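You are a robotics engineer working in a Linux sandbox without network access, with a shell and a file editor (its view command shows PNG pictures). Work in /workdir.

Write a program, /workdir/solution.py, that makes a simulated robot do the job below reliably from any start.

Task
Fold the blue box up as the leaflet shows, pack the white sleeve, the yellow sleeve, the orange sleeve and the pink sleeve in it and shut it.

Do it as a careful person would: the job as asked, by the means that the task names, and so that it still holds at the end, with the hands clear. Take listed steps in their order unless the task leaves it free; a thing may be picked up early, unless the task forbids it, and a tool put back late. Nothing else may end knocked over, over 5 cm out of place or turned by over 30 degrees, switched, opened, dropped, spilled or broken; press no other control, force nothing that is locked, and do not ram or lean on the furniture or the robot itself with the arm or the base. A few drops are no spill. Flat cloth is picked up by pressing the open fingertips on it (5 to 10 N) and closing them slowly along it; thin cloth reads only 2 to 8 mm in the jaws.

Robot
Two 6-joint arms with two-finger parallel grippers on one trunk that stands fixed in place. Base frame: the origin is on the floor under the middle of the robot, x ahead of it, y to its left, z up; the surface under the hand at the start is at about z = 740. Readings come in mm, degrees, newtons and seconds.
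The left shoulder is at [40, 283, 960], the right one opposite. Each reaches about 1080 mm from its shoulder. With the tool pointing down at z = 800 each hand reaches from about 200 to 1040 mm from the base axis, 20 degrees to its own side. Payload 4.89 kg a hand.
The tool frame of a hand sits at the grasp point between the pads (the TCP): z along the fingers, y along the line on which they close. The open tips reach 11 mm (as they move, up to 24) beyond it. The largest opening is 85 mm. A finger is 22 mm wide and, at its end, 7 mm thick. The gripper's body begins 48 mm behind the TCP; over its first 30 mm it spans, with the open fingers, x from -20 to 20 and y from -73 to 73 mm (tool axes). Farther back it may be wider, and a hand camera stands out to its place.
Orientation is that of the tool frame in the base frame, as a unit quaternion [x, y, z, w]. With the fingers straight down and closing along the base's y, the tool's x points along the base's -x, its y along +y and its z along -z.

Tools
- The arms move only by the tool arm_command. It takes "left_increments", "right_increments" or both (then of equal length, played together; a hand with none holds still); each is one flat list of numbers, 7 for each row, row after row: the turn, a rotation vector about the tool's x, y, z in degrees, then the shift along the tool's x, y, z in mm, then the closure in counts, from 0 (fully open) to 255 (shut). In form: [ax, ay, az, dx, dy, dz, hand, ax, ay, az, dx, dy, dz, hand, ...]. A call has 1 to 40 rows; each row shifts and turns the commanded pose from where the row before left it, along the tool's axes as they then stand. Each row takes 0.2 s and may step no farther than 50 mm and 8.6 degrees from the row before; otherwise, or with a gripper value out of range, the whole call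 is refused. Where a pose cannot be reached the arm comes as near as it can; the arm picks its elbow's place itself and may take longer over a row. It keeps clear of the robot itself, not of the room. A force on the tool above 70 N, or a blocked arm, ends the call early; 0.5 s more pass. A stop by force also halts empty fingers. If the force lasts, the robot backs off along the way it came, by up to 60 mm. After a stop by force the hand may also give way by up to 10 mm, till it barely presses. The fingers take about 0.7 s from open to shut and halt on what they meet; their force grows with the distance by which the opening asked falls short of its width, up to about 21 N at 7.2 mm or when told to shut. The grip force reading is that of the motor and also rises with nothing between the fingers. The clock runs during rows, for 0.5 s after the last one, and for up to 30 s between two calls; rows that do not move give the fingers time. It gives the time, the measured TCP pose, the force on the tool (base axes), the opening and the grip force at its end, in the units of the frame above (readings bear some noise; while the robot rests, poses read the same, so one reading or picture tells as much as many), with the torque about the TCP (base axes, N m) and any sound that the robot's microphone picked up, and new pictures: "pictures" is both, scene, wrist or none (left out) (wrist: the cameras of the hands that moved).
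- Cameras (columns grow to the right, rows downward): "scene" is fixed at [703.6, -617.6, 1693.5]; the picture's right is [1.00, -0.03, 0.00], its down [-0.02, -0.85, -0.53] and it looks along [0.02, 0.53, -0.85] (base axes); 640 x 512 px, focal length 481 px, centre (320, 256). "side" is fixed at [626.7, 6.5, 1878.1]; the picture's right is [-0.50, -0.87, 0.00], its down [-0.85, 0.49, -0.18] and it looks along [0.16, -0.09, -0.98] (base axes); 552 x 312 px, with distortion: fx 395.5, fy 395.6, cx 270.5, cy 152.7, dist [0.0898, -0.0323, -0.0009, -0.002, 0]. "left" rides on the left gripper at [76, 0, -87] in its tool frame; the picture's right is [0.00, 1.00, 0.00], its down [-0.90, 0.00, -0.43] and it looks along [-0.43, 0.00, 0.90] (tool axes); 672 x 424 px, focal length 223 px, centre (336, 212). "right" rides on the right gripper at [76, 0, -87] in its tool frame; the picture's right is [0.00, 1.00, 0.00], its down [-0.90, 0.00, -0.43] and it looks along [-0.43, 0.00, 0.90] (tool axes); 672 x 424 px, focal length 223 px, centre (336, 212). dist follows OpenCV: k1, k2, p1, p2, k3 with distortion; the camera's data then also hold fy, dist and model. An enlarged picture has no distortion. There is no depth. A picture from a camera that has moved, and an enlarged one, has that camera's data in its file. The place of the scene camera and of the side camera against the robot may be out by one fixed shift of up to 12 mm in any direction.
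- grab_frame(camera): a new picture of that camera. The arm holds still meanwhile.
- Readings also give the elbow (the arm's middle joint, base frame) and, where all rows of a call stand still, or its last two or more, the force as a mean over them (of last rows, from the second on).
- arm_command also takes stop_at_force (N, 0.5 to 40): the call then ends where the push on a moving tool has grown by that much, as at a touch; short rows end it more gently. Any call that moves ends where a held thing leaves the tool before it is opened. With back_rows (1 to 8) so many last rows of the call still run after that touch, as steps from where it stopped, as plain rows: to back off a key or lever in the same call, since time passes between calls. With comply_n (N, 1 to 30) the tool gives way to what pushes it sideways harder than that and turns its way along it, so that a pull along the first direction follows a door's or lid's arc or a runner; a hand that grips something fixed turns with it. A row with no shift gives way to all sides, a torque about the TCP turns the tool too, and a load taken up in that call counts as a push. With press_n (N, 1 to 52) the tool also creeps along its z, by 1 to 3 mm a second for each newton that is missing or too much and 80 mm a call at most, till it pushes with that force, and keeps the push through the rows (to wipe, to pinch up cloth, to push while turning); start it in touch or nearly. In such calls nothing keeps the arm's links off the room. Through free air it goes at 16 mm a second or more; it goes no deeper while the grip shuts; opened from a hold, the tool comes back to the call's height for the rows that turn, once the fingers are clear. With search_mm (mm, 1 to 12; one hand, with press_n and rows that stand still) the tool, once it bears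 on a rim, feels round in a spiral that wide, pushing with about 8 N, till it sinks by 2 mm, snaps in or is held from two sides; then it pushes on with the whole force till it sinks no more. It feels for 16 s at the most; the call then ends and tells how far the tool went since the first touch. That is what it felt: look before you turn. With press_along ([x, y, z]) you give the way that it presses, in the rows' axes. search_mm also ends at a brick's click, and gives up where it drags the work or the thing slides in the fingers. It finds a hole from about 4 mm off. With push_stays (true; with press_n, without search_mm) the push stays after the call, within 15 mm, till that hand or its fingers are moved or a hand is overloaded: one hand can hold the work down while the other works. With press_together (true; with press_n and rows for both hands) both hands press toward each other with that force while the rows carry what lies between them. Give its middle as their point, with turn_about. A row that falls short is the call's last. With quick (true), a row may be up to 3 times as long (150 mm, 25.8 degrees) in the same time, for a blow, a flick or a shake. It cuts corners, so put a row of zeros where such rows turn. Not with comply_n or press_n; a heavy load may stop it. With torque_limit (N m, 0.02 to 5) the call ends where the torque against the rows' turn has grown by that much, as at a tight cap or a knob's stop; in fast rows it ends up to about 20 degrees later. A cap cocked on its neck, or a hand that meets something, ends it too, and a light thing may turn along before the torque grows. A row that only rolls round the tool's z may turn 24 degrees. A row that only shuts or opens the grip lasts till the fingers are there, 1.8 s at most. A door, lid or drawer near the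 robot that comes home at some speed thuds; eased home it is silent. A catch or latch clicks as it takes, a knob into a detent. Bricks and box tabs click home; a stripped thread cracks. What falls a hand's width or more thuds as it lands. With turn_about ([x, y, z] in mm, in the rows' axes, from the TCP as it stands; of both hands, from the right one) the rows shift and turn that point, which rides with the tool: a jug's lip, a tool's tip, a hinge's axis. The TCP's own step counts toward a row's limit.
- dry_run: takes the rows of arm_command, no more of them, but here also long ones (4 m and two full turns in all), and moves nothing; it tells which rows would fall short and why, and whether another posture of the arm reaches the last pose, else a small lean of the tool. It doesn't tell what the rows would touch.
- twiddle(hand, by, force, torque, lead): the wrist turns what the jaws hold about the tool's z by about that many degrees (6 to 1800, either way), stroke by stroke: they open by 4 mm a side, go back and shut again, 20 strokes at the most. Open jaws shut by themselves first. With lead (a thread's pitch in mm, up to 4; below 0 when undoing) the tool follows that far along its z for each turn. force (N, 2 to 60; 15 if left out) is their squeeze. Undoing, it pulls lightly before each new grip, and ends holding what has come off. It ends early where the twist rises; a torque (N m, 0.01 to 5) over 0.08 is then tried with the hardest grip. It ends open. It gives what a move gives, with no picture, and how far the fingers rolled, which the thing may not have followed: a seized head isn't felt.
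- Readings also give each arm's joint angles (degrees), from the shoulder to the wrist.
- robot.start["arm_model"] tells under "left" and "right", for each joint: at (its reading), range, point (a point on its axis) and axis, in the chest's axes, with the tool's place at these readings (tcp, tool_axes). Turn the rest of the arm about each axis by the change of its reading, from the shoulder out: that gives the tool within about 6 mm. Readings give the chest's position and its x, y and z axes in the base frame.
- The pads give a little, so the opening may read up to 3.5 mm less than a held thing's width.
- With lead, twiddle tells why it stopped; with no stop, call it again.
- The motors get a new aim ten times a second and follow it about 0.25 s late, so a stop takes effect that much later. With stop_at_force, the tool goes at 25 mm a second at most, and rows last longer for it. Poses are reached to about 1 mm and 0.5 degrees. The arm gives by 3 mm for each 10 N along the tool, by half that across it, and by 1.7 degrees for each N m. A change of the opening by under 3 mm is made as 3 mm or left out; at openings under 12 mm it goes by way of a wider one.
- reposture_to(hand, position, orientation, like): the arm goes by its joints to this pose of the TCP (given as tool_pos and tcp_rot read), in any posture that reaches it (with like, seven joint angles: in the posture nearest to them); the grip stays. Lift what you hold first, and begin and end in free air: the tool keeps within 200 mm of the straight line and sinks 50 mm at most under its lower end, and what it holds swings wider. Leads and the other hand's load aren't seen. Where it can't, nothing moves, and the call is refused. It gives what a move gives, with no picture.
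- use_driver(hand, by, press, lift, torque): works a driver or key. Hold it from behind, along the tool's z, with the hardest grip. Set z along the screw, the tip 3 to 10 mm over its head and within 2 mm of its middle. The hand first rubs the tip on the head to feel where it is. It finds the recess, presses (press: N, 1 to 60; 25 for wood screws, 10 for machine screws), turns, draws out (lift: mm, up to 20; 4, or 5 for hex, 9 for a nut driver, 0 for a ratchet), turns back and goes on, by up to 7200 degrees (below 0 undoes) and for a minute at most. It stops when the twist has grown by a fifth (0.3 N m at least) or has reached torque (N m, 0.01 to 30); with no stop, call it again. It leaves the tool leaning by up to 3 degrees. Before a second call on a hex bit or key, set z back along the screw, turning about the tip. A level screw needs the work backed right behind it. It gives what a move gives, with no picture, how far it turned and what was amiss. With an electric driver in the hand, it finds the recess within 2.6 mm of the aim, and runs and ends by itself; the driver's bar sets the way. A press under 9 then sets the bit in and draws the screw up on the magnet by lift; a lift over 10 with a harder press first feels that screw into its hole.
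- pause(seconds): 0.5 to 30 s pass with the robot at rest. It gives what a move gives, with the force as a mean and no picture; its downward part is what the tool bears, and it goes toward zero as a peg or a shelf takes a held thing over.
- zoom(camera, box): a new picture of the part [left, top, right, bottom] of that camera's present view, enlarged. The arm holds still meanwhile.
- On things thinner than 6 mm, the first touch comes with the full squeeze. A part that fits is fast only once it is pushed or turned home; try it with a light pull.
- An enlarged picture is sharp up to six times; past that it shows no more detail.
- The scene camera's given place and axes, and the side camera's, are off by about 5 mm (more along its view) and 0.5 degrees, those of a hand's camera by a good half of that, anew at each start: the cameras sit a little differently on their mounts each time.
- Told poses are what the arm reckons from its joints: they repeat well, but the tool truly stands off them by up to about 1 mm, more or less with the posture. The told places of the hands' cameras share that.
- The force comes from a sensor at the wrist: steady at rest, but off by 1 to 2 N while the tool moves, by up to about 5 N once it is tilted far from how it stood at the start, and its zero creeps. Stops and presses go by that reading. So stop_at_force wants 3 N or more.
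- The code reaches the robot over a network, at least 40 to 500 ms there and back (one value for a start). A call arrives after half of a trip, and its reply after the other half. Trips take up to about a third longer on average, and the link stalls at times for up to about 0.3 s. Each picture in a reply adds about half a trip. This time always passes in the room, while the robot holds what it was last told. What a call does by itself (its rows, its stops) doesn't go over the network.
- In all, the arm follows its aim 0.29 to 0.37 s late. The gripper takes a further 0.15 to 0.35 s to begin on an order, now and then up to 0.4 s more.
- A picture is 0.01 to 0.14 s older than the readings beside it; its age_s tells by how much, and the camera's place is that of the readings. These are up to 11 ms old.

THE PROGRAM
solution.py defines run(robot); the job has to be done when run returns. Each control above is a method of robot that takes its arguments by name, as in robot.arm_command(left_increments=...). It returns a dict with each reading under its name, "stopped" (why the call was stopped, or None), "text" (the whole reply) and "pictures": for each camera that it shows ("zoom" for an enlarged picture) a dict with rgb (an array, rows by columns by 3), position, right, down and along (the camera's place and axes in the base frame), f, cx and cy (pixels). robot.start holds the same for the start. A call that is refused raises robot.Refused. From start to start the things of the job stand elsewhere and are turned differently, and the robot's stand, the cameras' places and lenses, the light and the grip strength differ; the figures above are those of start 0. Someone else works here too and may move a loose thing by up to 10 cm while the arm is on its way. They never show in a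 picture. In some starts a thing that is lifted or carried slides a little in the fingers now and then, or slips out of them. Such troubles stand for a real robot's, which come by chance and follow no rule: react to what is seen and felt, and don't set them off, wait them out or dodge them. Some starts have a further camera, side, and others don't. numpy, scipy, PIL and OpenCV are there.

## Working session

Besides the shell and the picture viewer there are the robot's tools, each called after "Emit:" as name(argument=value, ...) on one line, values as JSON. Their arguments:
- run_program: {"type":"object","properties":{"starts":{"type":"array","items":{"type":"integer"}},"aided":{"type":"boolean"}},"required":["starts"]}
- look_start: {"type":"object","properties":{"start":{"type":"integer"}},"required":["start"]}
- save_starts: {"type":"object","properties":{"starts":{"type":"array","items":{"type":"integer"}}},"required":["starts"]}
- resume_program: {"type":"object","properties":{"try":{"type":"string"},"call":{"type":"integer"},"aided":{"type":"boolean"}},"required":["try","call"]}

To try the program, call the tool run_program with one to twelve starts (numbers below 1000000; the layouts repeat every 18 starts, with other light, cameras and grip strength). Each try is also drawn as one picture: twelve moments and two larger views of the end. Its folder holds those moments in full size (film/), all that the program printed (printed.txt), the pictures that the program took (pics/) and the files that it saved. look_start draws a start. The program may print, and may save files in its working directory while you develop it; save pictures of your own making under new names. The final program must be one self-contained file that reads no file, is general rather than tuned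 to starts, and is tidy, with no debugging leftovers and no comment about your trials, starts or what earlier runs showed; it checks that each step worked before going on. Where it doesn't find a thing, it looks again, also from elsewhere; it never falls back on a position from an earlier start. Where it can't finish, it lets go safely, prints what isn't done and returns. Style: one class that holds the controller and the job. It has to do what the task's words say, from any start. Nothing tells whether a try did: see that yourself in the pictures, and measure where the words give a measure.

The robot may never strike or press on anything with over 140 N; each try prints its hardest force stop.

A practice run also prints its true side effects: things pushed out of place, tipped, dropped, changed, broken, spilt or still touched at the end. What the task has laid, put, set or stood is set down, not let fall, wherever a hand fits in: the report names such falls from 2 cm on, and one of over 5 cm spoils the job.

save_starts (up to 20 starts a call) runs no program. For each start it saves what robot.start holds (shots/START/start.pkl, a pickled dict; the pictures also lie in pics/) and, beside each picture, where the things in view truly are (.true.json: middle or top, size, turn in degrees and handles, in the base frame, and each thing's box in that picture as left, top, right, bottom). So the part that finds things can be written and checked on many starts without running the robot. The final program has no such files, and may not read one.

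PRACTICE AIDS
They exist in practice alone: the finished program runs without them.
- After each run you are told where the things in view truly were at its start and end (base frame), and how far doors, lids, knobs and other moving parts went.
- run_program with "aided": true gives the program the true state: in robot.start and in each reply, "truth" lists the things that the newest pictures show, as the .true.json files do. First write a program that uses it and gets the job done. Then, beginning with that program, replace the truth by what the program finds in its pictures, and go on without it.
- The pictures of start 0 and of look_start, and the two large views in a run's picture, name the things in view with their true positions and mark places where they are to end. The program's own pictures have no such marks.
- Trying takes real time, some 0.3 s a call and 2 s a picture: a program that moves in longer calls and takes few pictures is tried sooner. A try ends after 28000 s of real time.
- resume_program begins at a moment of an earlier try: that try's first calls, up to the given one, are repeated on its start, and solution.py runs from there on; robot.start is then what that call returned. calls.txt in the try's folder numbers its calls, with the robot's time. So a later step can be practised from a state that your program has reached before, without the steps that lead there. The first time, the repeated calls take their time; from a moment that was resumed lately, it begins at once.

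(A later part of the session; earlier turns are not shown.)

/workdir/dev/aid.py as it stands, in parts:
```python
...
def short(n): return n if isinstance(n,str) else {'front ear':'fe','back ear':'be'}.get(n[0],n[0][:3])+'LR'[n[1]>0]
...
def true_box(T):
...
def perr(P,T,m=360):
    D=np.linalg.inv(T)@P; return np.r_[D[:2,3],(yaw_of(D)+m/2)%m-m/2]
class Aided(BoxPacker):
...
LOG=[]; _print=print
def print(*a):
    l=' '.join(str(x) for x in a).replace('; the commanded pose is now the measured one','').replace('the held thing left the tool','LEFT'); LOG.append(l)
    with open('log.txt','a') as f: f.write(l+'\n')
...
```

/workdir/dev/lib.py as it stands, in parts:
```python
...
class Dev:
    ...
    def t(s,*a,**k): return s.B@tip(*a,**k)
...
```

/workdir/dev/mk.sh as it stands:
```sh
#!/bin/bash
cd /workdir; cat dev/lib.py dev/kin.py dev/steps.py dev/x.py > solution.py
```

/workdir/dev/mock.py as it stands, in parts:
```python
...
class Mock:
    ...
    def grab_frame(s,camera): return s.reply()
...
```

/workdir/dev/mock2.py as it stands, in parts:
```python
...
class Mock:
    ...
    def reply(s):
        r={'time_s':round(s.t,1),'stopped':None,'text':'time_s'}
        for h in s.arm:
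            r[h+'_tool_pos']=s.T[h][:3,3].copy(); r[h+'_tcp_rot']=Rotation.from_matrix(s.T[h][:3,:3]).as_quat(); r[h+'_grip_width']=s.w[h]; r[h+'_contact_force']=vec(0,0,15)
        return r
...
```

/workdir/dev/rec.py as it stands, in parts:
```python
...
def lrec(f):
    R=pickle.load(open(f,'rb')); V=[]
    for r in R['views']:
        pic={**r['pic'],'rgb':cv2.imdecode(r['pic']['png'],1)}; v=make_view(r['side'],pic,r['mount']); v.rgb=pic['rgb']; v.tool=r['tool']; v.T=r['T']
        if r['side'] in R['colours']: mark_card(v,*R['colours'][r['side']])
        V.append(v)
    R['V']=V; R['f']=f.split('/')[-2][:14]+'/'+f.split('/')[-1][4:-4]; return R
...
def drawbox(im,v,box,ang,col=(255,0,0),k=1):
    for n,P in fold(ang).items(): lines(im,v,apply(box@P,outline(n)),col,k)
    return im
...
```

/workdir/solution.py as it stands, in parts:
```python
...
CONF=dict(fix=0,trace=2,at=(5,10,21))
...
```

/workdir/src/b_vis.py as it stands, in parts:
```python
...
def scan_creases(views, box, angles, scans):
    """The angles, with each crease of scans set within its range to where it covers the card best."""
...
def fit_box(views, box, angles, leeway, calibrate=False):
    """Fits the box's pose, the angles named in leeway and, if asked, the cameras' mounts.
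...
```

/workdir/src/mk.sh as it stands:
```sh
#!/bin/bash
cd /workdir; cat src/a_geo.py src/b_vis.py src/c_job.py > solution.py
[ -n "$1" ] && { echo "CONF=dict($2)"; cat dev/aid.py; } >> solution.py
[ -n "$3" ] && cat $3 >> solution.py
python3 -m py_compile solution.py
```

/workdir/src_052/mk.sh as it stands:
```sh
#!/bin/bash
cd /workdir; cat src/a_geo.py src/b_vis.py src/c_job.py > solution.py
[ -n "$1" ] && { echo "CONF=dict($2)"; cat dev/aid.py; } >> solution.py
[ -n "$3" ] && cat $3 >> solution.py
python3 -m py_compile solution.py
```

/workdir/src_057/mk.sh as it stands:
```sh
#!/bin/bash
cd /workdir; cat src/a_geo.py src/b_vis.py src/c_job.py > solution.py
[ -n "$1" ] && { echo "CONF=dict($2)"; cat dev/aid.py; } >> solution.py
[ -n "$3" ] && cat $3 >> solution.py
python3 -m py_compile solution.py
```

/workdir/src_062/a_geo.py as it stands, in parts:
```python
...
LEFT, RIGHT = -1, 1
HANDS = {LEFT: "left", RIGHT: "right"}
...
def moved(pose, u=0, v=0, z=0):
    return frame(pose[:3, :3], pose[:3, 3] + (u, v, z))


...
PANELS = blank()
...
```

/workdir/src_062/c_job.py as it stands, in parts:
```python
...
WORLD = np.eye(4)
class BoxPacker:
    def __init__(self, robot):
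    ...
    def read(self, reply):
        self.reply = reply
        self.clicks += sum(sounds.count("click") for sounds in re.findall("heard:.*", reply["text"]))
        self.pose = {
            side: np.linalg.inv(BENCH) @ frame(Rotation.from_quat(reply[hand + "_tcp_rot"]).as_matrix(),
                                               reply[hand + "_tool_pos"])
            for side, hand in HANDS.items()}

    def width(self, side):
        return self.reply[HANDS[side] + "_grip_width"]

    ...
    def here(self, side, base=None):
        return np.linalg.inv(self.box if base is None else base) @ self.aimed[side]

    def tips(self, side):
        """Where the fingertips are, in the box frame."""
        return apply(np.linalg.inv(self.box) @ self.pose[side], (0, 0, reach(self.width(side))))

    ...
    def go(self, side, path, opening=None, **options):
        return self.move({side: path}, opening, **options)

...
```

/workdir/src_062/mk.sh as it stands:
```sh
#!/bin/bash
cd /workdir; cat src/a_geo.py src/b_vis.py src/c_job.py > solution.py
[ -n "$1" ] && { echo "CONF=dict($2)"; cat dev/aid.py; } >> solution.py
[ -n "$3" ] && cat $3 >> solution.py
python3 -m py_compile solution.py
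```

```bash
cd /workdir; for s in 46 49 52; do echo == $s; grep -E "Could|MOVED|grasp|BAD|LOST|FAIL" runs/063_start$s/log.txt | cut -c1-170; done; awk '/^5 /,/^6 /' runs/063_start49/log.txt | cut -c1-200; awk '/^21 /,/^DONE/' runs/063_start46/log.txt | cut -c1-200
```

```text
== 46
  [36] MOVED yellow [562. 367. 762.] [531. 286. 762.]
== 49
Could not roll the left wall in: the inner wall is stuck.
  [436] LOST [  5. 572.   0.] err [-1.6  1.2  0.2] outL ?35 topL 58-8 innL 25-25 BAD
  [447] box [  5. 572.   0.] err [-14.3  -0.4  -0.4] lid -10-15 outL ?84 topL 58+7 innL 25-25 BAD
Could not roll the left wall in: the fingers slipped off the ears.
== 52
  [875] box [  2. 619.   0.] err [ 0.3  4.5 -0.2] BAD
5 raise the front wall 182.4
  [184] hold_floo:749 r lid 9 beL -1 beR -1 top 1 out -0 | d [ 0.3  0.3 -0.1] tip [163.  -10.5 218. ] w 0.0 F [-1.  0. -0.] H [ 0. -0. -1.]
  [188] touch_dow:718 l bac 75 lid 9 out 0 beL -1 fro 1 top -0 feL -0 inn 0 | d [0.3 0.  0. ] tip [-45.8   5.1  71.1] w 50.0 F [0. 0. 0.] H [-1.  1. -0.]
  [192] touch_dow:719 l bac 75 out 0 fro 1 beL -1 top -0 lid 9 feL -0 inn 0 | d [0.3 0.  0. ] tip [-45.6   5.4   8.3] w 50.0 F [-0.  0. -0.] H [-1.  1. -0.]
  [193] touch_dow:721 l bac 75 out 0 fro 1 beL -1 top -0 feL -0 lid 9 inn 0 | d [0.3 0.  0. ] tip [-45.4   5.1   1.8] w 50.5 F [-1. -0.  5.] H [-1.  1. -0.]
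  [195] bear_down:727 l bac 75 out 0 fro 1 beL -1 top -0 feL -0 lid 9 inn 0 | d [0.3 0.  0. ] tip [-45.2   5.1   1.5] w 50.8 F [-1. -3. 15.] H [-1.  1. -0.]
  [199] raise_fro:1112 r feR -0 bac 75 fro 1 beL -1 feL -0 lid 9 | d [0.3 0.  0. ] tip [  80.2 -161.7  -29.5] w 0.0 F [-2.  0.  0.] H [-0. -3. 15.]
  [207] raise_fro:1113 r fro 143 feR -11 bac 74 out 0 feL -11 top 1 beL -1 inn -0 | d [0.1 2.7 0.8] tip [ 72.5 -37.3  35.1] w 0.0 F [-2. -2.  3.] H [-1.  2. 14.]
  [209] raise_fro:1114 r feR -0 bac 74 fro 79 beL -1 feL -0 out 0 lid 8 top 1 | d [0.1 2.7 0.8] tip [  79.  -112.7   34.7] w 0.0 F [-2. -0.  1.] H [-1.  2. 14.]
  [213] look:852 r bac 74 fro 79 beL -1 feL -0 lid 8 | d [0.1 2.7 0.8] tip [163.3 -15.6 217.6] w 0.0 F [-2.  1. -0.] H [-0.  2. 14.]
  [214] box [  8. 577.   1.] err [0.2 0.4 0.1] front 79+1 
6 fold the right ears in 214.3
21 shut the box 938.0
  [944] shut:1436 l lid -12 top 88 beR 90 beL 90 | d [-0.2 -1.8 -0.2] tip [-183.7  105.7  205. ] w 50.0 F [-0. -1.  1.] H [-1.  1. -2.]
  [945] shut:1437 l lid -12 top 88 beR 90 beL 90 | d [-0.2 -1.8 -0.2] tip [-118.2  105.9  174.6] w 50.0 F [-0. -2.  1.] H [-0.  1. -2.]
  [947] shut:1438 l lid -12 top 88 beR 90 beL 90 bac 90 | d [-0.6 -1.9 -0.2] tip [-94.1 106.5 174.6] w 50.4 F [-1. -1.  0.] H [ 1.  0. -1.]
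  [951] shut:1439 l top 88 feR 90 feL 90 inn 91 out 90 | d [ 0.1 -2.8 -0.2] tip [-90.1 -25.5 103.3] w 50.4 F [ 0. -2.  1.] H [2. 2. 1.]
  [953] shut:1441 l feR 90 top 88 lid 61 beR 90 | d [ 0.3 -2.8 -0.2] tip [-110.1   -4.   147.3] w 50.0 F [ 2. -2.  0.] H [1. 2. 0.]
  [955] shut:1442 l feR 90 lid 61 beR 90 top 88 | d [ 0.3 -2.8 -0.2] tip [-56.2  22.2 150.2] w 0.0 F [-0. -2.  0.] H [2. 2. 1.]
  [957] shut:1443 l lid 61 top 88 feR 90 inn 91 | d [ 0.3 -2.8 -0.2] tip [-55.8   2.2 113.4] w 0.0 F [ 1. -1.  0.] H [1. 2. 0.]
  [959] shut:1444 r lid 58 beL 90 top 91 feL 90 | d [-0.  -2.8 -0.2] tip [129.3   5.1 164.6] w 50.0 F [ 1.  1. -0.] H [ 1. -0.  1.]
  [964] shut:1445 r lid 58 fro 90 beL 90 feL 90 bac 91 | d [-0.1 -2.9 -0.1] tip [ 14.9 -95.3 120.1] w 0.0 F [1. 1. 1.] H [ 1. -1.  2.]
  [966] shut:1446 r lid 59 fro 90 beL 90 feL 90 | d [ 0.1 -3.  -0.3] tip [ 15.6 -72.1  98.8] w 0.0 F [ 1. -0.  2.] H [ 1. -1.  1.]
  [968] shut:1447 l fro 90 top 88 lid 70 inn 91 out 90 feL 90 beL 90 feR 90 | d [ 0.1 -3.  -0.3] tip [-56.1  -5.4  96.5] w 0.0 F [ 1. -0.  2.] H [ 2. -0.  0.]
  [969] shut:1449 r lid 70 feL 90 beL 90 fro 90 bac 91 | d [-0.1 -2.9 -0.1] tip [  35.9 -116.4  116.5] w 0.0 F [1. 1. 1.] H [ 0. -1.  1.]
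  [972] shut:1450 l top 88 inn 91 lid 90 out 90 feL 90 beL 90 fro 89 bac 91 | d [-0.1 -2.9 -0.1] tip [-55.6 -11.5  65.3] w 0.0 F [ 0. -2.  2.] H [1. 1. 1.]
  [974] shut:1451 l top 88 lid 90 inn 91 out 90 feL 90 beL 90 fro 89 bac 91 | d [-0.1 -2.9 -0.1] tip [-55.9 -11.7 107.2] w 0.0 F [ 1. -1.  0.] H [1. 1. 1.]
  [977] look:852 l top 88 feR 90 feL 90 out 90 inn 91 | d [ 0.1 -2.8 -0.2] tip [-227.2  -51.6  392.7] w 0.0 F [ 1. -1. -1.] H [ 1.  1. -0.]
  [978] box [  1. 626.   0.] err [-0.3 -0.3  0.2] lid ?86 flap ?92 winL 89+1 winR 89+1 
DONE 978.5
```

```bash
cd /workdir && awk '/^8 /,/^11 /' runs/063_start49/log.txt | sed -E 's/ +/ /g' | cut -c1-190 | head -75; echo; awk '/^10 /,/^11 /' runs/063_start46/log.txt | sed -E 's/ +/ /g' | cut -c1-190 | head -24
```

```text
8 raise the left wall 290.9
 [294] box [ 8. 578. 1.] err [-0.8 0.2 0.1] 
 [317] box [ 7. 578. 1.] err [-0.5 0.7 0.2] outL ?38 topL ?50 
9 raise the right wall 317.4
 [325] box [ 7. 577. 1.] err [0.5 0.6 0.5] 
 [343] box [ 3. 572. 0.] err [ 0.2 -0.5 0.1] 
 [358] box [ 3. 572. -0.] err [ 0.1 0.7 -0.2] 
 [382] box [ 3. 572. 0.] err [ 0.8 0.8 -0.4] outR ?38 topR ?51 
10 roll the left wall in 381.7
 [384] lift_off:735 l beL 86 lid 8 feL 86 inn 1 bac 63 fro 73 out 36 top 48 | d [-0.8 -0.8 0.4] tip [-46. 4.8 124.5] w 49.7 F [-0. 0. -1.] H [-1. 1. -0.]
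 [387] hold_ears:761 r inn 1 top 47 beR 84 out 38 feR 84 beL 86 lid 8 feL 86 | d [-0.4 -1.1 0.4] tip [113.3 7.2 86. ] w 85.3 F [ 0. -0. 0.] H [-0. -0. -0.]
 [390] hold_ears:762 r feR 114 beR 116 out 38 inn 1 top 47 lid 8 bac 85 fro 85 | d [-0.6 -0.8 0.3] tip [84.5 0.1 56.7] w 87.5 F [-0. -1. 5.] H [-1. -0. -0.]
 [392] bear_down:727 r beR 116 feR 114 out 38 top 47 inn 1 lid 3 bac 89 fro 91 | d [-0.6 -0.8 0.3] tip [84.4 1.2 50. ] w 88.3 F [-0. -2. 8.] H [-0. -0. -1.]
 [394] bear_down:727 r beR 116 feR 114 out 38 top 47 inn 1 lid -0 bac 90 fro 91 | d [-0.6 -0.8 0.3] tip [84.7 1.1 48.6] w 88.3 F [ 2. -5. 14.] H [-0. -0. -0.]
 [397] lean_lid_:1188 l beR 116 feR 114 bac 91 fro 91 lid -1 | d [-0.6 -0.7 0.5] tip [-69.2 18.9 178.8] w 0.0 F [ 0. 1. -0.] H [ 2. -5. 14.]
 [400] lean_lid_:1189 l beR 116 feR 114 lid -27 bac 91 fro 91 | d [-0.9 -0.4 0.4] tip [-67.9 128.6 183.1] w 0.0 F [ 0. -0. -0.] H [ 0. -3. 13.]
 [402] lean_lid_:1190 l beR 116 feR 112 bac 91 fro 91 lid -11 | d [-0.9 -0.4 0.4] tip [-69.2 18.7 178.7] w 0.0 F [-0. 1. -0.] H [ 1. -1. 15.]
 [406] look:852 l beR 115 feR 112 bac 91 fro 91 lid -11 | d [-0.9 -0.4 0.4] tip [-162. -8.3 217.6] w 0.0 F [ 0. -0. -0.] H [ 1. -1. 15.]
 [407] box [ 3. 573. 0.] err [0.5 0.5 0.1] outL ?35 feR 112-25 beR 115-29 
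 [411] roll_side:1224 l beR 115 feR 112 top 48 inn 1 out 36 bac 91 fro 91 | d [-0.4 -0.4 -0.2] tip [-212.4 -0.2 33.6] w 68.3 F [-1. -1. -1.] H [ 1. -1. 15.]
 [415] roll_side:1225 l top 71 inn 4 out 78 beR 115 feR 111 feL 90 beL 90 | d [-0.4 -0.2 -0.2] tip [-104.9 0. 58.3] w 68.3 F [-0. -0. -1.] H [ 1. -1. 14.]
 [418] roll_side:1227 l top 61 inn 2 out 86 beR 115 feR 111 beL 90 feL 90 | d [-0.4 -0.2 -0.2] tip [-99.6 0.2 64.1] w 51.6 F [-1. -1. -1.] H [ 1. -1. 14.]
 [423] ! stopped in row 22 (left hand): touch on the row's line, as far along as the tool got
 [423] roll_side:1229 l inn 52 out 90 top 102 beL 90 feL 90 beR 118 feR 112 | d [ 1.6 -0.9 -0.5] tip [-101.5 0.3 21.5] w 25.1 F [ 0. 0. -0.] H [ 2. 1. 14.]
Could not roll the left wall in: the inner wall is stuck.
 [425] withdraw:781 l inn 43 top 102 out 90 beL 90 feL 90 beR 118 feR 112 | d [ 1.6 -0.9 -0.5] tip [-101.4 1.3 24.6] w 39.2 F [0. 1. 0.] H [ 2. 0. 14.]
 [427] withdraw:782 l beR 118 top 92 feR 112 inn 28 out 90 beL 90 feL 90 | d [ 1.6 -0.9 -0.5] tip [-100.6 0.1 94.1] w 38.9 F [-0. 0. -0.] H [ 2. 0. 14.]
 [428] withdraw:781 r beR 118 feR 112 out 38 top 47 inn 1 beL 90 feL 90 | d [ 1.6 -0.9 -0.5] tip [82.5 3.2 46. ] w 87.5 F [ 2. 0. 14.] H [-0. 1. -0.]
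 [430] withdraw:782 r inn 1 beL 86 feL 86 beR 84 feR 84 top 47 out 38 | d [ 1.6 -1.2 -0.2] tip [ 83.1 0.2 108.5] w 85.3 F [-0. -1. 0.] H [ 0. 1. -0.]
 [434] withdraw:784 l inn 25 top 58 feR 84 feL 86 beR 84 | d [ 1.6 -1.2 -0.2] tip [-227.9 -52.3 394.2] w 0.0 F [-0. 0. -2.] H [-3. 1. 0.]
 [435] find_box_:861 l inn 25 top 58 feR 84 feL 86 beR 84 | d [ 1.6 -1.2 -0.2] tip [-227.9 -52.5 394.1] w 0.0 F [-0. 0. -1.] H [-3. 1. 1.]
 [436] resync [6.6 0.7] [ 0.6 0. -0.3]
 [436] LOST [ 5. 572. 0.] err [-1.6 1.2 0.2] outL ?35 topL 58-8 innL 25-25 BAD
 [442] sweep:810 l lid -10 inn 25 beR 84 top 58 beL 86 | d [ 1.6 -1.2 -0.2] tip [-201.3 117.2 332.8] w 0.0 F [ 0. -0. -1.] H [-0. 0. -0.]
 [446] sweep:810 l inn 25 top 58 beR 84 beL 86 | d [ 1.5 -1.2 -0.2] tip [-429.1 128. 317.6] w 0.0 F [ 0. 0. -1.] H [-0. -0. -0.]
 [447] box [ 5. 572. 0.] err [-14.3 -0.4 -0.4] lid -10-15 outL ?84 topL 58+7 innL 25-25 BAD
 [457] hold_ears:761 r inn 1 beR 84 feR 84 top 47 out 38 bac 67 fro 80 lid -10 beL 86 | d [14.4 0.8 0.3] tip [98.7 6. 86.8] w 85.3 F [-0. -0. 0.] H [-0. -0. -0.]
 [460] hold_ears:762 r feR 84 beR 84 out 38 inn 1 top 47 fro 80 bac 67 lid -10 feL 86 | d [14.4 0.8 0.3] tip [69.9 -1.2 54.9] w 85.3 F [0. 0. 0.] H [-0. 0. -1.]
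 [462] bear_down:727 r feR 84 out 38 beR 84 top 47 inn 1 fro 80 bac 67 lid -10 feL 86 | d [14.4 0.8 0.3] tip [70.3 -1.4 26.4] w 85.3 F [ 1. -0. 0.] H [ 0. 0. -0.]
 [464] bear_down:727 r out 38 feR 84 beR 84 top 47 fro 80 inn 1 bac 67 feL 86 beL 86 | d [14.4 0.8 0.3] tip [70.2 -0.7 1.4] w 85.6 F [ 3. -1. 11.] H [ 0. 0. -0.]
Could not roll the left wall in: the fingers slipped off the ears.
 [465] withdraw:781 r out 38 feR 84 beR 84 top 47 fro 80 inn 1 bac 67 feL 86 beL 86 | d [14.4 0.8 0.3] tip [70.2 -0.6 1.3] w 85.6 F [ 3. -2. 14.] H [ 0. 1. -0.]
 [467] withdraw:782 r feR 84 beR 84 out 38 inn 1 top 47 fro 80 bac 67 lid -10 feL 86 | d [14.4 0.8 0.3] tip [70.2 -1.9 64.6] w 85.3 F [ 0. -1. -1.] H [-0. 0. -0.]
 [470] withdraw:784 l inn 25 top 58 feR 84 beR 84 | d [14.3 0.5 0.4] tip [-241.4 -52.2 392.8] w 0.0 F [-0. 1. -1.] H [-3. 1. -0.]
 [472] find_box_:861 l inn 25 top 58 feR 84 beR 84 | d [14.3 0.5 0.4] tip [-241.5 -51.9 392.7] w 0.0 F [-0. -0. -1.] H [-2. 1. -0.]
 [473] resync [6.9 0.2] [ 0.7 -0.7 -0.6]
 [473] box [ 5. 572. 0.] err [-1.1 -3.4 -0.5] outL ?51 topL 58+7 innL 25-25 
 [480] hold_ears:761 r inn 1 top 47 beR 84 feR 84 out 38 fro 80 bac 67 lid -10 beL 86 | d [1.1 3.7 0.4] tip [111.8 1.1 85.4] w 85.3 F [ 0. -1. 0.] H [-0. 0. -1.]
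 [483] hold_ears:762 r feR 124 beR 114 out 38 inn 1 top 47 fro 90 bac 87 lid -10 feL 88 | d [1.9 7.7 2.1] tip [ 81.5 -11.4 57.5] w 86.4 F [ 0. -1. 4.] H [-0. 0. -1.]
 [485] bear_down:727 r feR 121 beR 113 out 38 inn 1 top 47 fro 91 bac 91 lid -10 feL 89 | d [ 0.8 10.1 1.6] tip [ 82.9 -13.9 53.4] w 86.7 F [ 1. -4. 13.] H [-0. 0. -1.]
 [488] lean_lid_:1188 l feR 121 beR 113 fro 91 bac 91 inn 25 lid -10 | d [ 0.8 10.7 1.5] tip [-70.8 9.5 177.9] w 0.0 F [-0. 1. -1.] H [ 2. -4. 15.]
 [491] lean_lid_:1189 l feR 120 beR 113 lid -24 fro 91 bac 91 | d [ 0.8 10.7 1.5] tip [-67.7 118.9 182.1] w 0.0 F [-1. 0. 0.] H [ 2. -4. 15.]
 [493] lean_lid_:1190 l feR 120 beR 113 fro 91 bac 91 inn 25 lid -11 | d [ 0.8 10.8 1.7] tip [-70.8 9.3 178.5] w 0.0 F [-0. 1. -1.] H [ 2. -3. 14.]
 [497] look:852 l feR 120 beR 112 fro 91 bac 91 lid -11 | d [ 0.8 11.1 1.6] tip [-164.1 -17. 217.9] w 0.0 F [-0. 0. -1.] H [ 2. -4. 14.]
 [498] box [ 4. 580. 1.] err [0.9 0.4 0.3] outL ?49 feR 120-33 beR 112-26 
 [502] roll_side:1224 l top 58 feR 120 inn 25 beR 112 out 50 feL 89 beL 89 | d [-1. -0.1 -0.4] tip [-184.3 -1.2 51.5] w 68.3 F [-0. -1. -1.] H [ 2. -4. 15.]
 [505] roll_side:1225 l inn 26 top 66 out 62 feR 120 feL 89 beL 89 beR 112 | d [-1. -0.1 -0.4] tip [-113.1 -0.8 56.9] w 68.3 F [-1. -0. -1.] H [ 1. -4. 15.]
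 [507] roll_side:1227 l top 58 inn 25 out 77 feR 120 feL 90 beL 90 beR 112 | d [-1. -0.1 -0.4] tip [-107.1 -0.7 63.5] w 49.7 F [-1. -1. -2.] H [ 2. -4. 15.]
 [514] roll_side:1229 l inn 62 out 90 top 101 feL 90 beL 90 feR 121 beR 113 | d [-0.3 0.9 -0.4] tip [-103.5 -1.9 12.7] w 21.3 F [-0. 2. -1.] H [ 2. -4. 14.]
 [514] roll_side:1229 l inn 62 out 90 top 101 feL 90 beL 90 feR 121 beR 113 | d [-0.3 0.9 -0.4] tip [-103.5 -1.9 12.7] w 21.3 F [-0. 2. -1.] H [ 2. -4. 14.]
 [516] close_wal:1244 l inn 109 out 90 top 71 feL 90 beL 90 feR 97 beR 112 | d [-1. 1.3 -0.1] tip [-110.9 -1.7 12.9] w 6.5 F [-4. -1. 6.] H [-0. -0. 8.]
 [517] seat_tabs:1253 l inn 106 out 90 top 73 feL 90 beL 90 feR 88 beR 112 | d [-0.7 0.9 0.1] tip [-110.5 -0.9 23.5] w 20.0 F [-0. 0. -0.] H [-0. -2. 15.]
 [520] seat_tabs:1254 l inn 107 out 90 top 73 feL 90 beL 90 feR 84 beR 112 | d [-0.3 0.9 0.1] tip [-111.2 -0.9 23.5] w 6.5 F [-2. 1. 0.] H [-0. -2. 15.]
 [523] seat_tabs:1257 l out 90 inn 103 top 78 beL 90 feL 90 feR 84 beR 112 | d [-0.3 0.9 0.1] tip [-111.2 0.7 7.4] w 6.5 F [-2. 1. 13.] H [-0. -2. 14.]
 [524] seat_tabs:1258 l out 90 inn 101 top 78 beL 90 feL 90 feR 84 beR 112 | d [-0.3 0.9 0.1] tip [-111.2 -0.7 8. ] w 24.0 F [-0. 1. -0.] H [-0. -2. 14.]
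 [526] seat_tabs:1259 l top 79 feR 84 beR 112 inn 101 out 90 feL 90 beL 90 | d [-0.3 0.9 0.1] tip [-111.1 -0.9 80. ] w 24.0 F [-1. 0. -1.] H [-0. -2. 14.]
 [528] seat_tabs:1261 l top 79 feR 84 beR 112 inn 100 out 90 feL 90 beL 90 | d [-0.3 0.9 0.1] tip [-110.8 -0.5 80.4] w 0.0 F [-1. 0. -1.] H [-0. -2. 14.]
 [529] seat_tabs:1262 l top 80 feR 84 inn 99 out 90 beR 112 feL 90 beL 90 | d [-0.3 0.9 0.1] tip [-110.6 -0.5 64.2] w 0.0 F [-1. -1. 5.] H [-0. -2. 14.]
 [531] ! heard: click, click
 [531] bear_down:727 l top 90 feR 84 inn 90 out 90 beR 112 feL 90 beL 90 | d [-0.3 0.9 0.1] tip [-110.2 -0.5 63.1] w 0.0 F [-1. -6. 25.] H [-1. -2. 14.]
 [532] lift_off:735 l top 90 feR 84 beR 112 inn 90 out 90 feL 90 beL 90 | d [-0.3 0.9 0.1] tip [-110.4 -1.1 78.5] w 0.0 F [-1. 1. -1.] H [-0. -2. 15.]
11 roll the right wall in 533.4

10 roll the left wall in 499.1
 [502] lift_off:735 l lid 8 beL 87 feL 86 inn 1 bac 65 fro 73 out 35 top 48 | d [-0.6 -0.5 0.4] tip [-44.3 4.2 131.6] w 48.8 F [-1. -0. -1.] H [ 0. 0. -0.]
 [502] lift_off:735 l lid 8 beL 87 feL 86 inn 1 bac 65 fro 73 out 35 top 48 | d [-0.6 -0.5 0.4] tip [-44.3 4.2 131.6] w 48.8 F [-1. -0. -1.] H [ 0. 0. -0.]
 [506] hold_ears:761 r inn 1 top 48 beR 84 out 37 feR 85 lid 8 beL 87 feL 86 | d [-0.7 -0.1 0.2] tip [112.8 6.5 86.1] w 85.2 F [ 0. -0. 0.] H [-1. -0. -0.]
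 [509] hold_ears:762 r feR 118 beR 116 out 37 inn 1 top 48 lid 8 fro 86 bac 84 | d [-0.7 -0.3 0.3] tip [84. 0.6 57.8] w 88.0 F [-0. -1. 5.] H [-1. -0. -0.]
 [511] bear_down:727 r feR 118 beR 116 out 37 top 48 inn 1 lid 4 fro 91 bac 90 | d [-0.7 -0.3 0.3] tip [83.6 0.5 51.3] w 88.8 F [-2. 0. 10.] H [-1. -0. -1.]
 [514] lean_lid_:1188 l feR 118 beR 116 fro 91 bac 91 lid 1 | d [-0.7 -0.3 0.3] tip [-69.7 19. 178.3] w 0.0 F [ 2. -1. 0.] H [-1. -1. 13.]
 [518] lean_lid_:1189 l feR 118 beR 116 lid -28 fro 91 bac 91 | d [-0.7 -0.3 0.3] tip [-68.9 128.8 182.2] w 0.0 F [ 1. -2. 1.] H [-0. -1. 15.]
 [520] lean_lid_:1190 l feR 118 beR 116 fro 91 bac 91 lid -11 | d [-0.7 -0.3 0.3] tip [-69.1 19.5 178. ] w 0.0 F [ 2. -1. -0.] H [ 1. -0. 15.]
 [524] look:852 l feR 118 beR 116 fro 91 bac 91 lid -11 | d [-0.4 -0.5 0.5] tip [-162. -8.1 217.8] w 0.0 F [ 0. -1. -0.] H [ 0. -1. 15.]
 [525] box [ -1. 469. 0.] err [-0.7 -0.8 0. ] outL ?35 feR 118-31 beR 116-30 
 [529] roll_side:1224 l feR 118 beR 116 top 48 inn 1 out 35 fro 91 bac 91 | d [ 0.7 0.9 -0.1] tip [-213.5 -1.1 32.5] w 68.4 F [ 2. -3. 1.] H [ 0. -1. 15.]
 [533] roll_side:1225 l top 71 inn 4 out 77 feR 118 beR 116 feL 90 beL 90 | d [ 0.5 1.1 -0. ] tip [-105.5 -1.2 57.8] w 68.4 F [ 1. -3. 1.] H [-0. -0. 15.]
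 [536] roll_side:1227 l top 62 inn 3 out 85 feR 118 beR 116 feL 90 beL 90 | d [ 0.5 1.1 -0. ] tip [-100.6 -1.2 63.2] w 51.1 F [ 1. -2. 1.] H [-0. -0. 15.]
 [543] roll_side:1229 l inn 64 out 90 top 100 feL 90 beL 90 feR 118 beR 117 | d [ 1.2 1.1 -0. ] tip [-104.6 -1. 12.9] w 20.4 F [ 0. -3. 3.] H [-0. -0. 14.]
 [543] roll_side:1229 l inn 64 out 90 top 100 feL 90 beL 90 feR 118 beR 117 | d [ 1.2 1.1 -0. ] tip [-104.6 -1. 12.9] w 20.4 F [ 0. -3. 3.] H [-0. -0. 14.]
 [546] close_wal:1244 l inn 83 out 89 top 86 feL 90 beL 90 feR 114 beR 113 | d [-1.8 1.1 -0. ] tip [-106.9 -1.1 12.9] w 15.9 F [ 7. -1. 4.] H [-2. -1. 15.]
 [548] close_wal:1247 l inn 107 out 90 top 73 feL 90 beL 90 feR 114 beR 113 | d [-1.5 1.1 -0. ] tip [-111.2 -1.2 13.1] w 6.4 F [-7. 1. 0.] H [ 0. -1. 16.]
 [550] seat_tabs:1253 l inn 106 top 73 out 90 feL 90 beL 90 feR 114 beR 113 | d [-1.2 1.1 -0. ] tip [-109.9 -1.4 23.9] w 20.0 F [-1. 0. -0.] H [ 0. -1. 15.]
 [552] seat_tabs:1254 l inn 107 top 73 out 90 feL 90 beL 90 feR 114 beR 114 | d [-1.2 1.1 -0. ] tip [-111.1 -1.7 23.7] w 6.4 F [-3. -1. -1.] H [ 0. -1. 16.]
 [556] seat_tabs:1257 l out 90 inn 104 top 77 feL 90 beL 90 feR 114 beR 114 | d [-0.8 1.1 -0. ] tip [-111.1 -0.4 4.4] w 6.4 F [-6. 0. 8.] H [-0. -0. 15.]
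 [557] seat_tabs:1258 l inn 102 out 90 top 77 feL 90 beL 90 feR 115 beR 114 | d [-0.8 1.1 -0. ] tip [-109.8 -1.2 8.4] w 24.0 F [-0. 0. -1.] H [-0. -0. 15.]
 [559] seat_tabs:1259 l top 77 feR 115 beR 114 inn 102 out 90 feL 90 beL 90 | d [-0.8 1.1 -0. ] tip [-109.9 -1.2 80.7] w 24.0 F [-0. -0. -1.] H [ 1. -0. 15.]
 [561] seat_tabs:1261 l top 78 feR 115 beR 114 inn 102 out 90 feL 90 beL 90 | d [-0.8 1.1 -0. ] tip [-109.9 -1.5 80.7] w 0.0 F [-1. -0. -1.] H [-1. -1. 15.]
```

```bash
cd /workdir && cat > dev/x4.py <<'E'

def run(robot):
    s=Aided.__new__(Aided); s.T={}; s.stage=0; s.k=0; s.rec=[]; s.log={}; s.lastS={}; BoxPacker.__init__(s,robot)
    _print(robot.start['text'][:900])
    r=robot.grab_frame(camera='scene'); T={t['name']:t for t in r.get('truth') or []}
    for c in ('left','right'): T.update({t['name']:t for t in robot.grab_frame(camera=c).get('truth') or []})
    B,a=true_box(T); s.box=B; _print(perr(B,WORLD),{short(k):round(v) for k,v in a.items()})
    for g in HANDS: _print(HANDS[g],'tip',s.tips(g),'axes z',(np.linalg.inv(B)@s.pose[g])[:3,2].round(2).tolist(),s.width(g))
    exec(CONF.get('code',''),globals(),dict(s=s,B=B,a=a))
    _print('\n'.join(LOG))
E
src/mk.sh aid "fix=0" dev/x4.py
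```

```text
(no output)
```

Emit:
resume_program(try="062_start49", call=121, aided=true)

```text
start 49: the program ran to its end; ended at 215 s after 3 calls; force stops 1, the hardest at 70 N; side effects: dozen box is still touched; dozen box front is still touched; picture: runs/064_start49/film.png
truly, at the start (base frame, mm): blue box middle [654.0, -51.0, 741.0], turned -90.0 degrees; white sleeve middle [690.0, 271.0, 762.0], turned -16.0 degrees; blue box inside top [658.0, -51.0, 742.0], turned -90.0 degrees; yellow sleeve middle [832.0, 389.0, 762.0], turned -39.0 degrees; orange sleeve middle [627.0, -344.0, 762.0], turned -8.0 degrees; pink sleeve middle [670.0, -542.0, 762.0], turned -53.0 degrees; blue box left inner wall middle [653.0, 159.0, 741.0], turned to 0.0 degrees (shut 90.0, open 0.0); blue box left wall top middle [653.0, 126.0, 741.0], turned to 0.0 degrees (shut 90.0, open 0.0); blue box left back ear middle [761.0, 96.0, 741.0], turned to 0.0 degrees (shut 90.0, open 0.0); blue box left outer wall middle [653.0, 93.0, 741.0], turned to 0.0 degrees (shut 90.0, open 0.0); blue box left lid wing middle [875.0, 79.0, 741.0], turned to 0.0 degrees (shut 90.0, open 0.0); blue box right inner wall middle [655.0, -262.0, 741.0], turned to 0.0 degrees (shut 90.0, open 0.0); blue box left front ear middle [545.0, 95.0, 741.0], turned to -0.0 degrees (shut 90.0, open 0.0); blue box right wall top middle [655.0, -229.0, 741.0], turned to 0.0 degrees (shut 90.0, open 0.0); blue box right front ear middle [547.0, -199.0, 741.0], turned to -0.0 degrees (shut 90.0, open 0.0); blue box right outer wall middle [655.0, -196.0, 741.0], turned to 0.0 degrees (shut 90.0, open 0.0)
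truly, at the end (base frame, mm): blue box middle [580.0, -8.0, 741.0], turned -88.0 degrees; white sleeve middle [650.0, 396.0, 762.0], turned 0.0 degrees; blue box inside top [583.0, -7.0, 742.0], turned -88.0 degrees; yellow sleeve middle [832.0, 389.0, 762.0], turned -39.0 degrees; orange sleeve middle [625.0, -396.0, 762.0], turned 0.0 degrees; pink sleeve middle [670.0, -542.0, 762.0], turned -53.0 degrees; blue box front wall middle [524.0, -10.0, 761.0], turned to 139.1 degrees (shut 90.0, open 0.0); blue box right front ear middle [527.0, -156.0, 763.0], turned to -4.8 degrees (shut 90.0, open 0.0); blue box back wall middle [667.0, -4.0, 771.0], turned to 73.4 degrees (shut 90.0, open 0.0); blue box left outer wall middle [574.0, 137.0, 741.0], turned to 0.1 degrees (shut 90.0, open 0.0); blue box right outer wall middle [585.0, -152.0, 741.0], turned to 0.2 degrees (shut 90.0, open 0.0); blue box left front ear middle [515.0, 136.0, 763.0], turned to -4.8 degrees (shut 90.0, open 0.0); blue box right wall top middle [587.0, -185.0, 741.0], turned to 0.7 degrees (shut 90.0, open 0.0); blue box left back ear middle [661.0, 143.0, 769.0], turned to -0.9 degrees (shut 90.0, open 0.0); blue box left wall top middle [572.0, 170.0, 741.0], turned to -0.3 degrees (shut 90.0, open 0.0); blue box right inner wall middle [588.0, -218.0, 742.0], turned to -0.1 degrees (shut 90.0, open 0.0)
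truly, parts that move: blue box left inner wall turns from 90 (shut) to 0 (open) degrees: 0 at the start, 0 to 0.3 on the way, 0.3 at the end; blue box left wall top turns from 90 (shut) to 0 (open) degrees: 0 at the start, -0.3 to 0.8 on the way, -0.3 at the end; blue box left back ear turns from 90 (shut) to 0 (open) degrees: 0 at the start, -6.9 to 0.1 on the way, -0.9 at the end; blue box left outer wall turns from 90 (shut) to 0 (open) degrees: 0 at the start, 0 to 0.5 on the way, 0.1 at the end; blue box left lid wing turns from 90 (shut) to 0 (open) degrees: 0 at the start, 0 to 0.2 on the way, 0.2 at the end; blue box right inner wall turns from 90 (shut) to 0 (open) degrees: 0 at the start, -0.1 to 0 on the way, -0.1 at the end; blue box left front ear turns from 90 (shut) to 0 (open) degrees: -0 at the start, -5.3 to -0 on the way, -4.8 at the end; blue box right wall top turns from 90 (shut) to 0 (open) degrees: 0 at the start, 0 to 0.9 on the way, 0.7 at the end
time_s: 215.1
left_tool_pos: [578.7, 36.9, 763.0]
left_tcp_rot: [-0.006, 1.0, 0.002, 0.001]
left_contact_force: [-1.3, 0.9, 2.3]
left_mean force: [-0.11, 1.5, 19.72]
left_torque: [-0.06, 0.08, -0.05]
left_grip_width: 50.0
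left_grip_force: 0.0
left_joint angles: [24.6, 38.5, 0.0, 98.7, 137.2, 90.3, 25.3]
left_elbow: [297.9, 303.9, 1291.7]
right_tool_pos: [529.4, -87.0, 798.3]
right_tcp_rot: [0.024, 0.968, 0.142, 0.207]
right_contact_force: [-1.0, 2.1, 2.6]
right_mean force: [-4.93, 0.97, 3.69]
right_torque: [-0.31, -0.07, -0.16]
right_grip_width: 0.0
right_grip_force: 36.2
right_joint angles: [18.9, 29.8, 0.0, 129.5, 187.6, 83.1, 23.5]
right_elbow: [257.0, -345.0, 1329.1]
right joints allow a turn about the tool's z of: [150.0, -190.0]
chest position: [0.0, -0.1, 960.0]
chest axes: [[1.0, 0.0, 0.0002], [0.0, 1.0, 0.0], [-0.0002, 0.0, 1.0]]
stops so far: 1, the hardest at 70 N
stopped in r
[  7.6 579.6   2.4] {'front': 139, 'feR': -5, 'back': 73, 'outL': 0, 'outR': 0, 'feL': -5, 'topR': 1, 'beL': -1, 'topL': 0, 'innR': 0}
left tip [-44.6   1.    1.8] axes z [-0.0, 0.0, -1.0] 50.0
right tip [ 71.3 -43.3  37.1] axes z [-0.25, 0.42, -0.87] 0.0
  [215] ! stopped in row 27 (left hand): the force on the tool passed its limit at 70 N (the readings are from after the stop)
```

```bash
cd /workdir && cat > dev/x5.py <<'E'

def run(robot):
    s=Aided.__new__(Aided); s.T={}; s.stage=0; s.k=0; s.rec=[]; s.log={}; s.lastS={}; BoxPacker.__init__(s,robot)
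    def state(tag):
        r=robot.grab_frame(camera='scene'); T={t['name']:t for t in r.get('truth') or []}
        for c in ('left','right'): T.update({t['name']:t for t in robot.grab_frame(camera=c).get('truth') or []})
        B,a=true_box(T); s.box=B; _print(tag,perr(B,WORLD),{short(k):round(v) for k,v in a.items()})
        for g in HANDS: _print('  ',HANDS[g],'tip',s.tips(g),'F',s.reply[HANDS[g]+'_contact_force'])
    state('start')
    s.go(RIGHT, moved(s.here(RIGHT), 20, -40, 40)); state('away')
    p=s.here(LEFT)
    for k in (8,16,24,32):
        s.go(LEFT, moved(p,0,-k/5,-k)); state(k)
E
src/mk.sh aid "fix=0" dev/x5.py
```

```text
(no output)
```

Emit:
resume_program(try="062_start46", call=490, aided=true)

```text
start 46: the program crashed; ended at 943 s after 20 calls; force stops 1, the hardest at 70 N; side effects: dozen box lid is still touched; picture: runs/065_start46/film.png
truly, at the start (base frame, mm): blue box middle [656.0, -57.0, 741.0], turned -142.0 degrees; white sleeve middle [620.0, 231.0, 762.0], turned 56.0 degrees; blue box inside top [659.0, -60.0, 742.0], turned -142.0 degrees; yellow sleeve middle [562.0, 367.0, 762.0], turned 153.0 degrees; orange sleeve middle [525.0, -336.0, 762.0], turned -60.0 degrees; pink sleeve middle [640.0, -444.0, 762.0], turned 178.0 degrees; blue box left front ear middle [707.0, 118.0, 741.0], turned to -0.0 degrees (shut 90.0, open 0.0); blue box front wall middle [590.0, 30.0, 741.0], turned to 0.0 degrees (shut 90.0, open 0.0); blue box right lid wing middle [690.0, -311.0, 741.0], turned to 0.0 degrees (shut 90.0, open 0.0); blue box right back ear middle [606.0, -232.0, 741.0], turned to 0.0 degrees (shut 90.0, open 0.0); blue box left outer wall middle [771.0, 31.0, 741.0], turned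 to 0.0 degrees (shut 90.0, open 0.0); blue box left wall top middle [797.0, 51.0, 741.0], turned to 0.0 degrees (shut 90.0, open 0.0); blue box left inner wall middle [823.0, 72.0, 741.0], turned to 0.0 degrees (shut 90.0, open 0.0); blue box lid middle [789.0, -230.0, 741.0], turned to 0.0 degrees (shut 90.0, open 0.0); blue box right inner wall middle [489.0, -185.0, 741.0], turned to 0.0 degrees (shut 90.0, open 0.0); blue box right wall top middle [516.0, -165.0, 741.0], turned to 0.0 degrees (shut 90.0, open 0.0)
truly, at the end (base frame, mm): blue box middle [621.0, 1.0, 741.0], turned -91.0 degrees; white sleeve middle [630.0, 81.0, 764.0], turned -1.0 degrees; blue box inside top [625.0, 1.0, 742.0], turned -91.0 degrees; yellow sleeve middle [628.0, 37.0, 764.0], turned 179.0 degrees; orange sleeve middle [629.0, -7.0, 764.0], turned -1.0 degrees; pink sleeve middle [629.0, -67.0, 764.0], turned 180.0 degrees; blue box left lid wing middle [615.0, 107.0, 806.0], turned to 88.5 degrees (shut 90.0, open 0.0); blue box left wall top middle [623.0, 113.0, 803.0], turned to 88.5 degrees (shut 90.0, open 0.0); blue box lid middle [625.0, 1.0, 827.0], turned to 70.7 degrees (shut 90.0, open 0.0); blue box tuck flap middle [538.0, 3.0, 828.0], turned to 77.3 degrees (shut 90.0, open 0.0); blue box left inner wall middle [623.0, 110.0, 773.0], turned to 90.8 degrees (shut 90.0, open 0.0); blue box left outer wall middle [623.0, 115.0, 772.0], turned to 89.6 degrees (shut 90.0, open 0.0); blue box left back ear middle [665.0, 112.0, 770.0], turned to 89.7 degrees (shut 90.0, open 0.0); blue box left front ear middle [579.0, 113.0, 771.0], turned to 89.7 degrees (shut 90.0, open 0.0); blue box front wall middle [542.0, 2.0, 772.0], turned to 88.9 degrees (shut 90.0,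 open 0.0); blue box back wall middle [699.0, 0.0, 772.0], turned to 90.9 degrees (shut 90.0, open 0.0)
truly, parts that move: blue box left front ear turns from 90 (shut) to 0 (open) degrees: -0 at the start, -9.2 to 160.3 on the way, 89.7 at the end; blue box front wall turns from 90 (shut) to 0 (open) degrees: 0 at the start, 0 to 142.5 on the way, 88.9 at the end; blue box right lid wing turns from 90 (shut) to 0 (open) degrees: 0 at the start, -0.1 to 116.9 on the way, 88.2 at the end; blue box right back ear turns from 90 (shut) to 0 (open) degrees: 0 at the start, -6.9 to 155.6 on the way, 89.7 at the end; blue box left outer wall turns from 90 (shut) to 0 (open) degrees: 0 at the start, -0.1 to 90.1 on the way, 89.6 at the end; blue box left wall top turns from 90 (shut) to 0 (open) degrees: 0 at the start, -0.2 to 100.7 on the way, 88.5 at the end; blue box left inner wall turns from 90 (shut) to 0 (open) degrees: 0 at the start, -0.6 to 106.4 on the way, 90.8 at the end; blue box lid turns from 90 (shut) to 0 (open) degrees: 0 at the start, -27.7 to 70.7 on the way, 70.7 at the end
start [ -1.5 621.1  -1. ] {'flap': 101, 'winL': 88, 'front': 90, 'lid': 68, 'topL': 88, 'innL': 91, 'outL': 90, 'feL': 90, 'beL': 90, 'feR': 90}
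   left tip [-56.   -4.9  98.7] F [2.8, 1.2, 8.7]
   right tip [ 15.2 -79.5  78.5] F [-0.6, -1.2, 1.9]
away [ -1.2 621.4  -0.8] {'winL': 88, 'lid': 68, 'topL': 88, 'flap': 99, 'innL': 91, 'outL': 90, 'feL': 90, 'beL': 90, 'front': 88, 'back': 91}
   left tip [-56.2  -5.2  98.4] F [2.8, -0.5, 8.8]
   right tip [  34.7 -119.2  117.6] F [0.9, -1.6, 0.1]
8 [ -1.2 621.4  -0.8] {'winL': 88, 'topL': 88, 'lid': 68, 'flap': 95, 'innL': 91, 'outL': 90, 'feL': 90, 'beL': 90, 'front': 85, 'back': 91}
   left tip [-56.2  -5.4  97.3] F [1.6, -0.2, 24.7]
   right tip [  34.7 -119.5  117.9] F [0.5, -1.3, 0.5]
16 [ -1.2 621.4  -0.8] {'winL': 88, 'topL': 88, 'lid': 68, 'flap': 95, 'innL': 91, 'outL': 90, 'feL': 90, 'beL': 90, 'front': 85, 'back': 91}
   left tip [-56.2  -5.4  97.1] F [3.7, 0.0, 40.3]
   right tip [  34.7 -119.7  118. ] F [0.8, -1.6, 0.7]
24 [ -1.2 621.4  -0.8] {'winL': 88, 'topL': 88, 'lid': 69, 'flap': 94, 'innL': 91, 'outL': 90, 'feL': 90, 'beL': 90, 'front': 85, 'back': 90}
   left tip [-56.4  -4.6  96.6] F [5.7, -1.6, 56.1]
   right tip [  34.7 -120.   118.1] F [1.1, -1.3, 0.5]
Traceback (most recent call last):
  File "solution.py", line 1681, in run
    s.go(LEFT, moved(p,0,-k/5,-k)); state(k)
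    ~~~~^^^^^^^^^^^^^^^^^^^^^^^^^^
  File "solution.py", line 697, in go
    return self.move({side: path}, opening, **options)
           ~~~~~~~~~^^^^^^^^^^^^^^^^^^^^^^^^^^^^^^^^^^
  File "solution.py", line 1553, in move
    r=super().move(paths,*a,**k)
  File "solution.py", line 665, in move
    return self.play(rows + rows[-1:] * wait, options)
           ~~~~~~~~~^^^^^^^^^^^^^^^^^^^^^^^^^^^^^^^^^^
  File "solution.py", line 693, in play
    raise RuntimeError("a move was stopped: " + stopped)
RuntimeError: a move was stopped: stopped in row 1 (left hand): the force on the tool passed its limit at 70 N (the readings are from after the stop); the commanded pose is now the measured one
```

```bash
cd /workdir && cat dev/t32.py; cat dev/rec.py; ls runs/063_start49/rec_10*
```

```text
exec(open('/workdir/dev/rec.py').read())
import time
rng=np.random.default_rng(1); bad=0; n=0
for f in recs(sys.argv[1],'locate')[::int(sys.argv[2])]:
    R=lrec(f); B,ang=true_box(R['T'])
    if B is None: continue
    for shift in (0,1)[:len(R['V'])]:
        j=BoxPacker.__new__(BoxPacker); j.box=R['box']; j.angles=dict(R['angles']); j.locked=R['stage']>10
        far=apart(j.box,B)[0]>20
        if shift:
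            if far: continue
            t=rng.uniform(0,2*np.pi); d=rng.uniform(30,100); j.box=B@planar(d*np.cos(t),d*np.sin(t),rng.uniform(-15,15))
        sc=R['scans']
        if far and R['stage']==11: sc={('outer',1):(10,90),('top',1):(30,180)}; j.angles[('inner',1)]=0
        t0=time.time(); ok=j.locate(R['V'],sc); e=perr(j.box,B); n+=1
        da={short(k):(round(j.angles.get(k,0)),round(x)) for k,x in ang.items() if abs(j.angles.get(k,0)-x)>(5 if k in('lid','back','front') else 14) and 'ear' not in k[0]}
        if not ok or np.abs(e[:2]).max()>3.5 or abs(e[2])>1.5 or da or far: bad+=1; print(R['f'],shift,'far' if far else '',ok,e,da,round(time.time()-t0,1))
print(n,bad)
exec(open('/workdir/dev/t0.py').read()); exec(open('/workdir/src/c_job.py').read())
_a=open('/workdir/dev/aid.py').read(); exec(_a[:_a.index('class Aided')])
def recs(pat,kind=''):
    return sorted(f for p in pat.split(',') for f in glob.glob(f'/workdir/runs/{p}*/rec_*{kind}*.pkl'))
def lrec(f):
    R=pickle.load(open(f,'rb')); V=[]
    for r in R['views']:
        pic={**r['pic'],'rgb':cv2.imdecode(r['pic']['png'],1)}; v=make_view(r['side'],pic,r['mount']); v.rgb=pic['rgb']; v.tool=r['tool']; v.T=r['T']
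        if r['side'] in R['colours']: mark_card(v,*R['colours'][r['side']])
        V.append(v)
    R['V']=V; R['f']=f.split('/')[-2][:14]+'/'+f.split('/')[-1][4:-4]; return R
def lines(im,v,P,col,k=1,closed=True):
    cv2.polylines(im,[np.round((np.clip(project(v,P),-9999,9999)*k+(k-1)/2)*16).astype(np.int32)],closed,col,1,cv2.LINE_AA,4)
def drawbox(im,v,box,ang,col=(255,0,0),k=1):
    for n,P in fold(ang).items(): lines(im,v,apply(box@P,outline(n)),col,k)
    return im
def drawsl(im,v,P,col=(255,0,0),k=1,top=False):
    for z in (22,) if top else (22,-22): lines(im,v,rectangle(P@frame(origin=(0,0,z)),132,44),col,k)
    return im
runs/063_start49/rec_10_027_locate.pkl
runs/063_start49/rec_10_028_locate.pkl
runs/063_start49/rec_10_029_sweep.pkl
runs/063_start49/rec_10_030_locate.pkl
runs/063_start49/rec_10_031_locate.pkl
runs/063_start49/rec_10_032_locate.pkl
```

```bash
cd /workdir && cat > dev/t40.py <<'E'
exec(open('/workdir/dev/rec.py').read())
from PIL import Image
R=lrec('/workdir/runs/063_start49/rec_10_028_locate.pkl'); B,ang=true_box(R['T']); print(R['angles'],ang,R['scans'])
A={**R['angles'],**ang,('outer',-1):50}
ims=[drawbox(cv2.resize(v.rgb,None,fx=2,fy=2),v,B,A,k=2)[60:560,400:1000] for v in R['V']]
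Image.fromarray(np.hstack(ims)).save('dev/v.png')
for name,a in (('was',R['angles']),('true',A)):
    s=scan_creases(R['V'],R['box'],a,R['scans']); print(name,{short(k):round(x) for k,x in s.items()})
    f=fit_box(R['V'],R['box'],s,{n:6 if n in ('lid','front','back',*R['scans']) else 1.5 for n in list(PANELS)[1:]}); print(perr(f[0],B),f[-1],{short(k):round(x) for k,x in f[1].items()})
E
python3 dev/t40.py
```

```text
{'lid': np.float64(-9.079638803943032), 'back': np.float64(90.21256509734799), 'front': np.float64(92.37356136653334), ('front ear', 1): np.float64(86.67174769227731), ('back ear', 1): np.float64(86.38555930666699), ('front ear', -1): np.float64(86.42429599225211), ('back ear', -1): np.float64(86.50959008476781), ('outer', -1): np.float64(35.1044792584319), ('top', -1): np.float64(50.128540525061425), ('outer', 1): np.float64(38.368132068490524), ('top', 1): np.float64(50.594831277930254)} {('inner', 1): 1.3, ('inner', -1): 24.8, ('wing', 1): 1.2, ('wing', -1): 0.1, ('top', 1): 47.4, ('top', -1): 58.5, ('front ear', 1): 84.1, ('front ear', -1): 86.1, 'flap': -0.0, ('back ear', 1): 84.4} {('outer', -1): (10, 90), ('top', -1): (30, 180)}
was {'lid': -9, 'back': 90, 'front': 92, 'feR': 87, 'beR': 86, 'feL': 86, 'beL': 87, 'outL': 78, 'topL': 54, 'outR': 38, 'topR': 51}
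[-13.7  -0.3  -0.6] 0.6006884681583476 {'lid': 2, 'back': 88, 'front': 90, 'feR': 87, 'beR': 86, 'feL': 87, 'beL': 86, 'outL': 85, 'topL': 56, 'outR': 31, 'topR': 51, 'flap': 0, 'innL': 0, 'winL': 0, 'innR': 0, 'winR': 0}
true {'lid': -9, 'back': 90, 'front': 92, 'feR': 84, 'beR': 84, 'feL': 86, 'beL': 87, 'outL': 54, 'topL': 62, 'outR': 38, 'topR': 47, 'innR': 1, 'innL': 25, 'winR': 1, 'winL': 0, 'flap': 0}
[-3.2 -3.6 -0.3] 0.6365280289330922 {'lid': 13, 'back': 78, 'front': 90, 'feR': 84, 'beR': 84, 'feL': 86, 'beL': 87, 'outL': 53, 'topL': 75, 'outR': 37, 'topR': 48, 'innR': 2, 'innL': 25, 'winR': 1, 'winL': 0, 'flap': 1}
```

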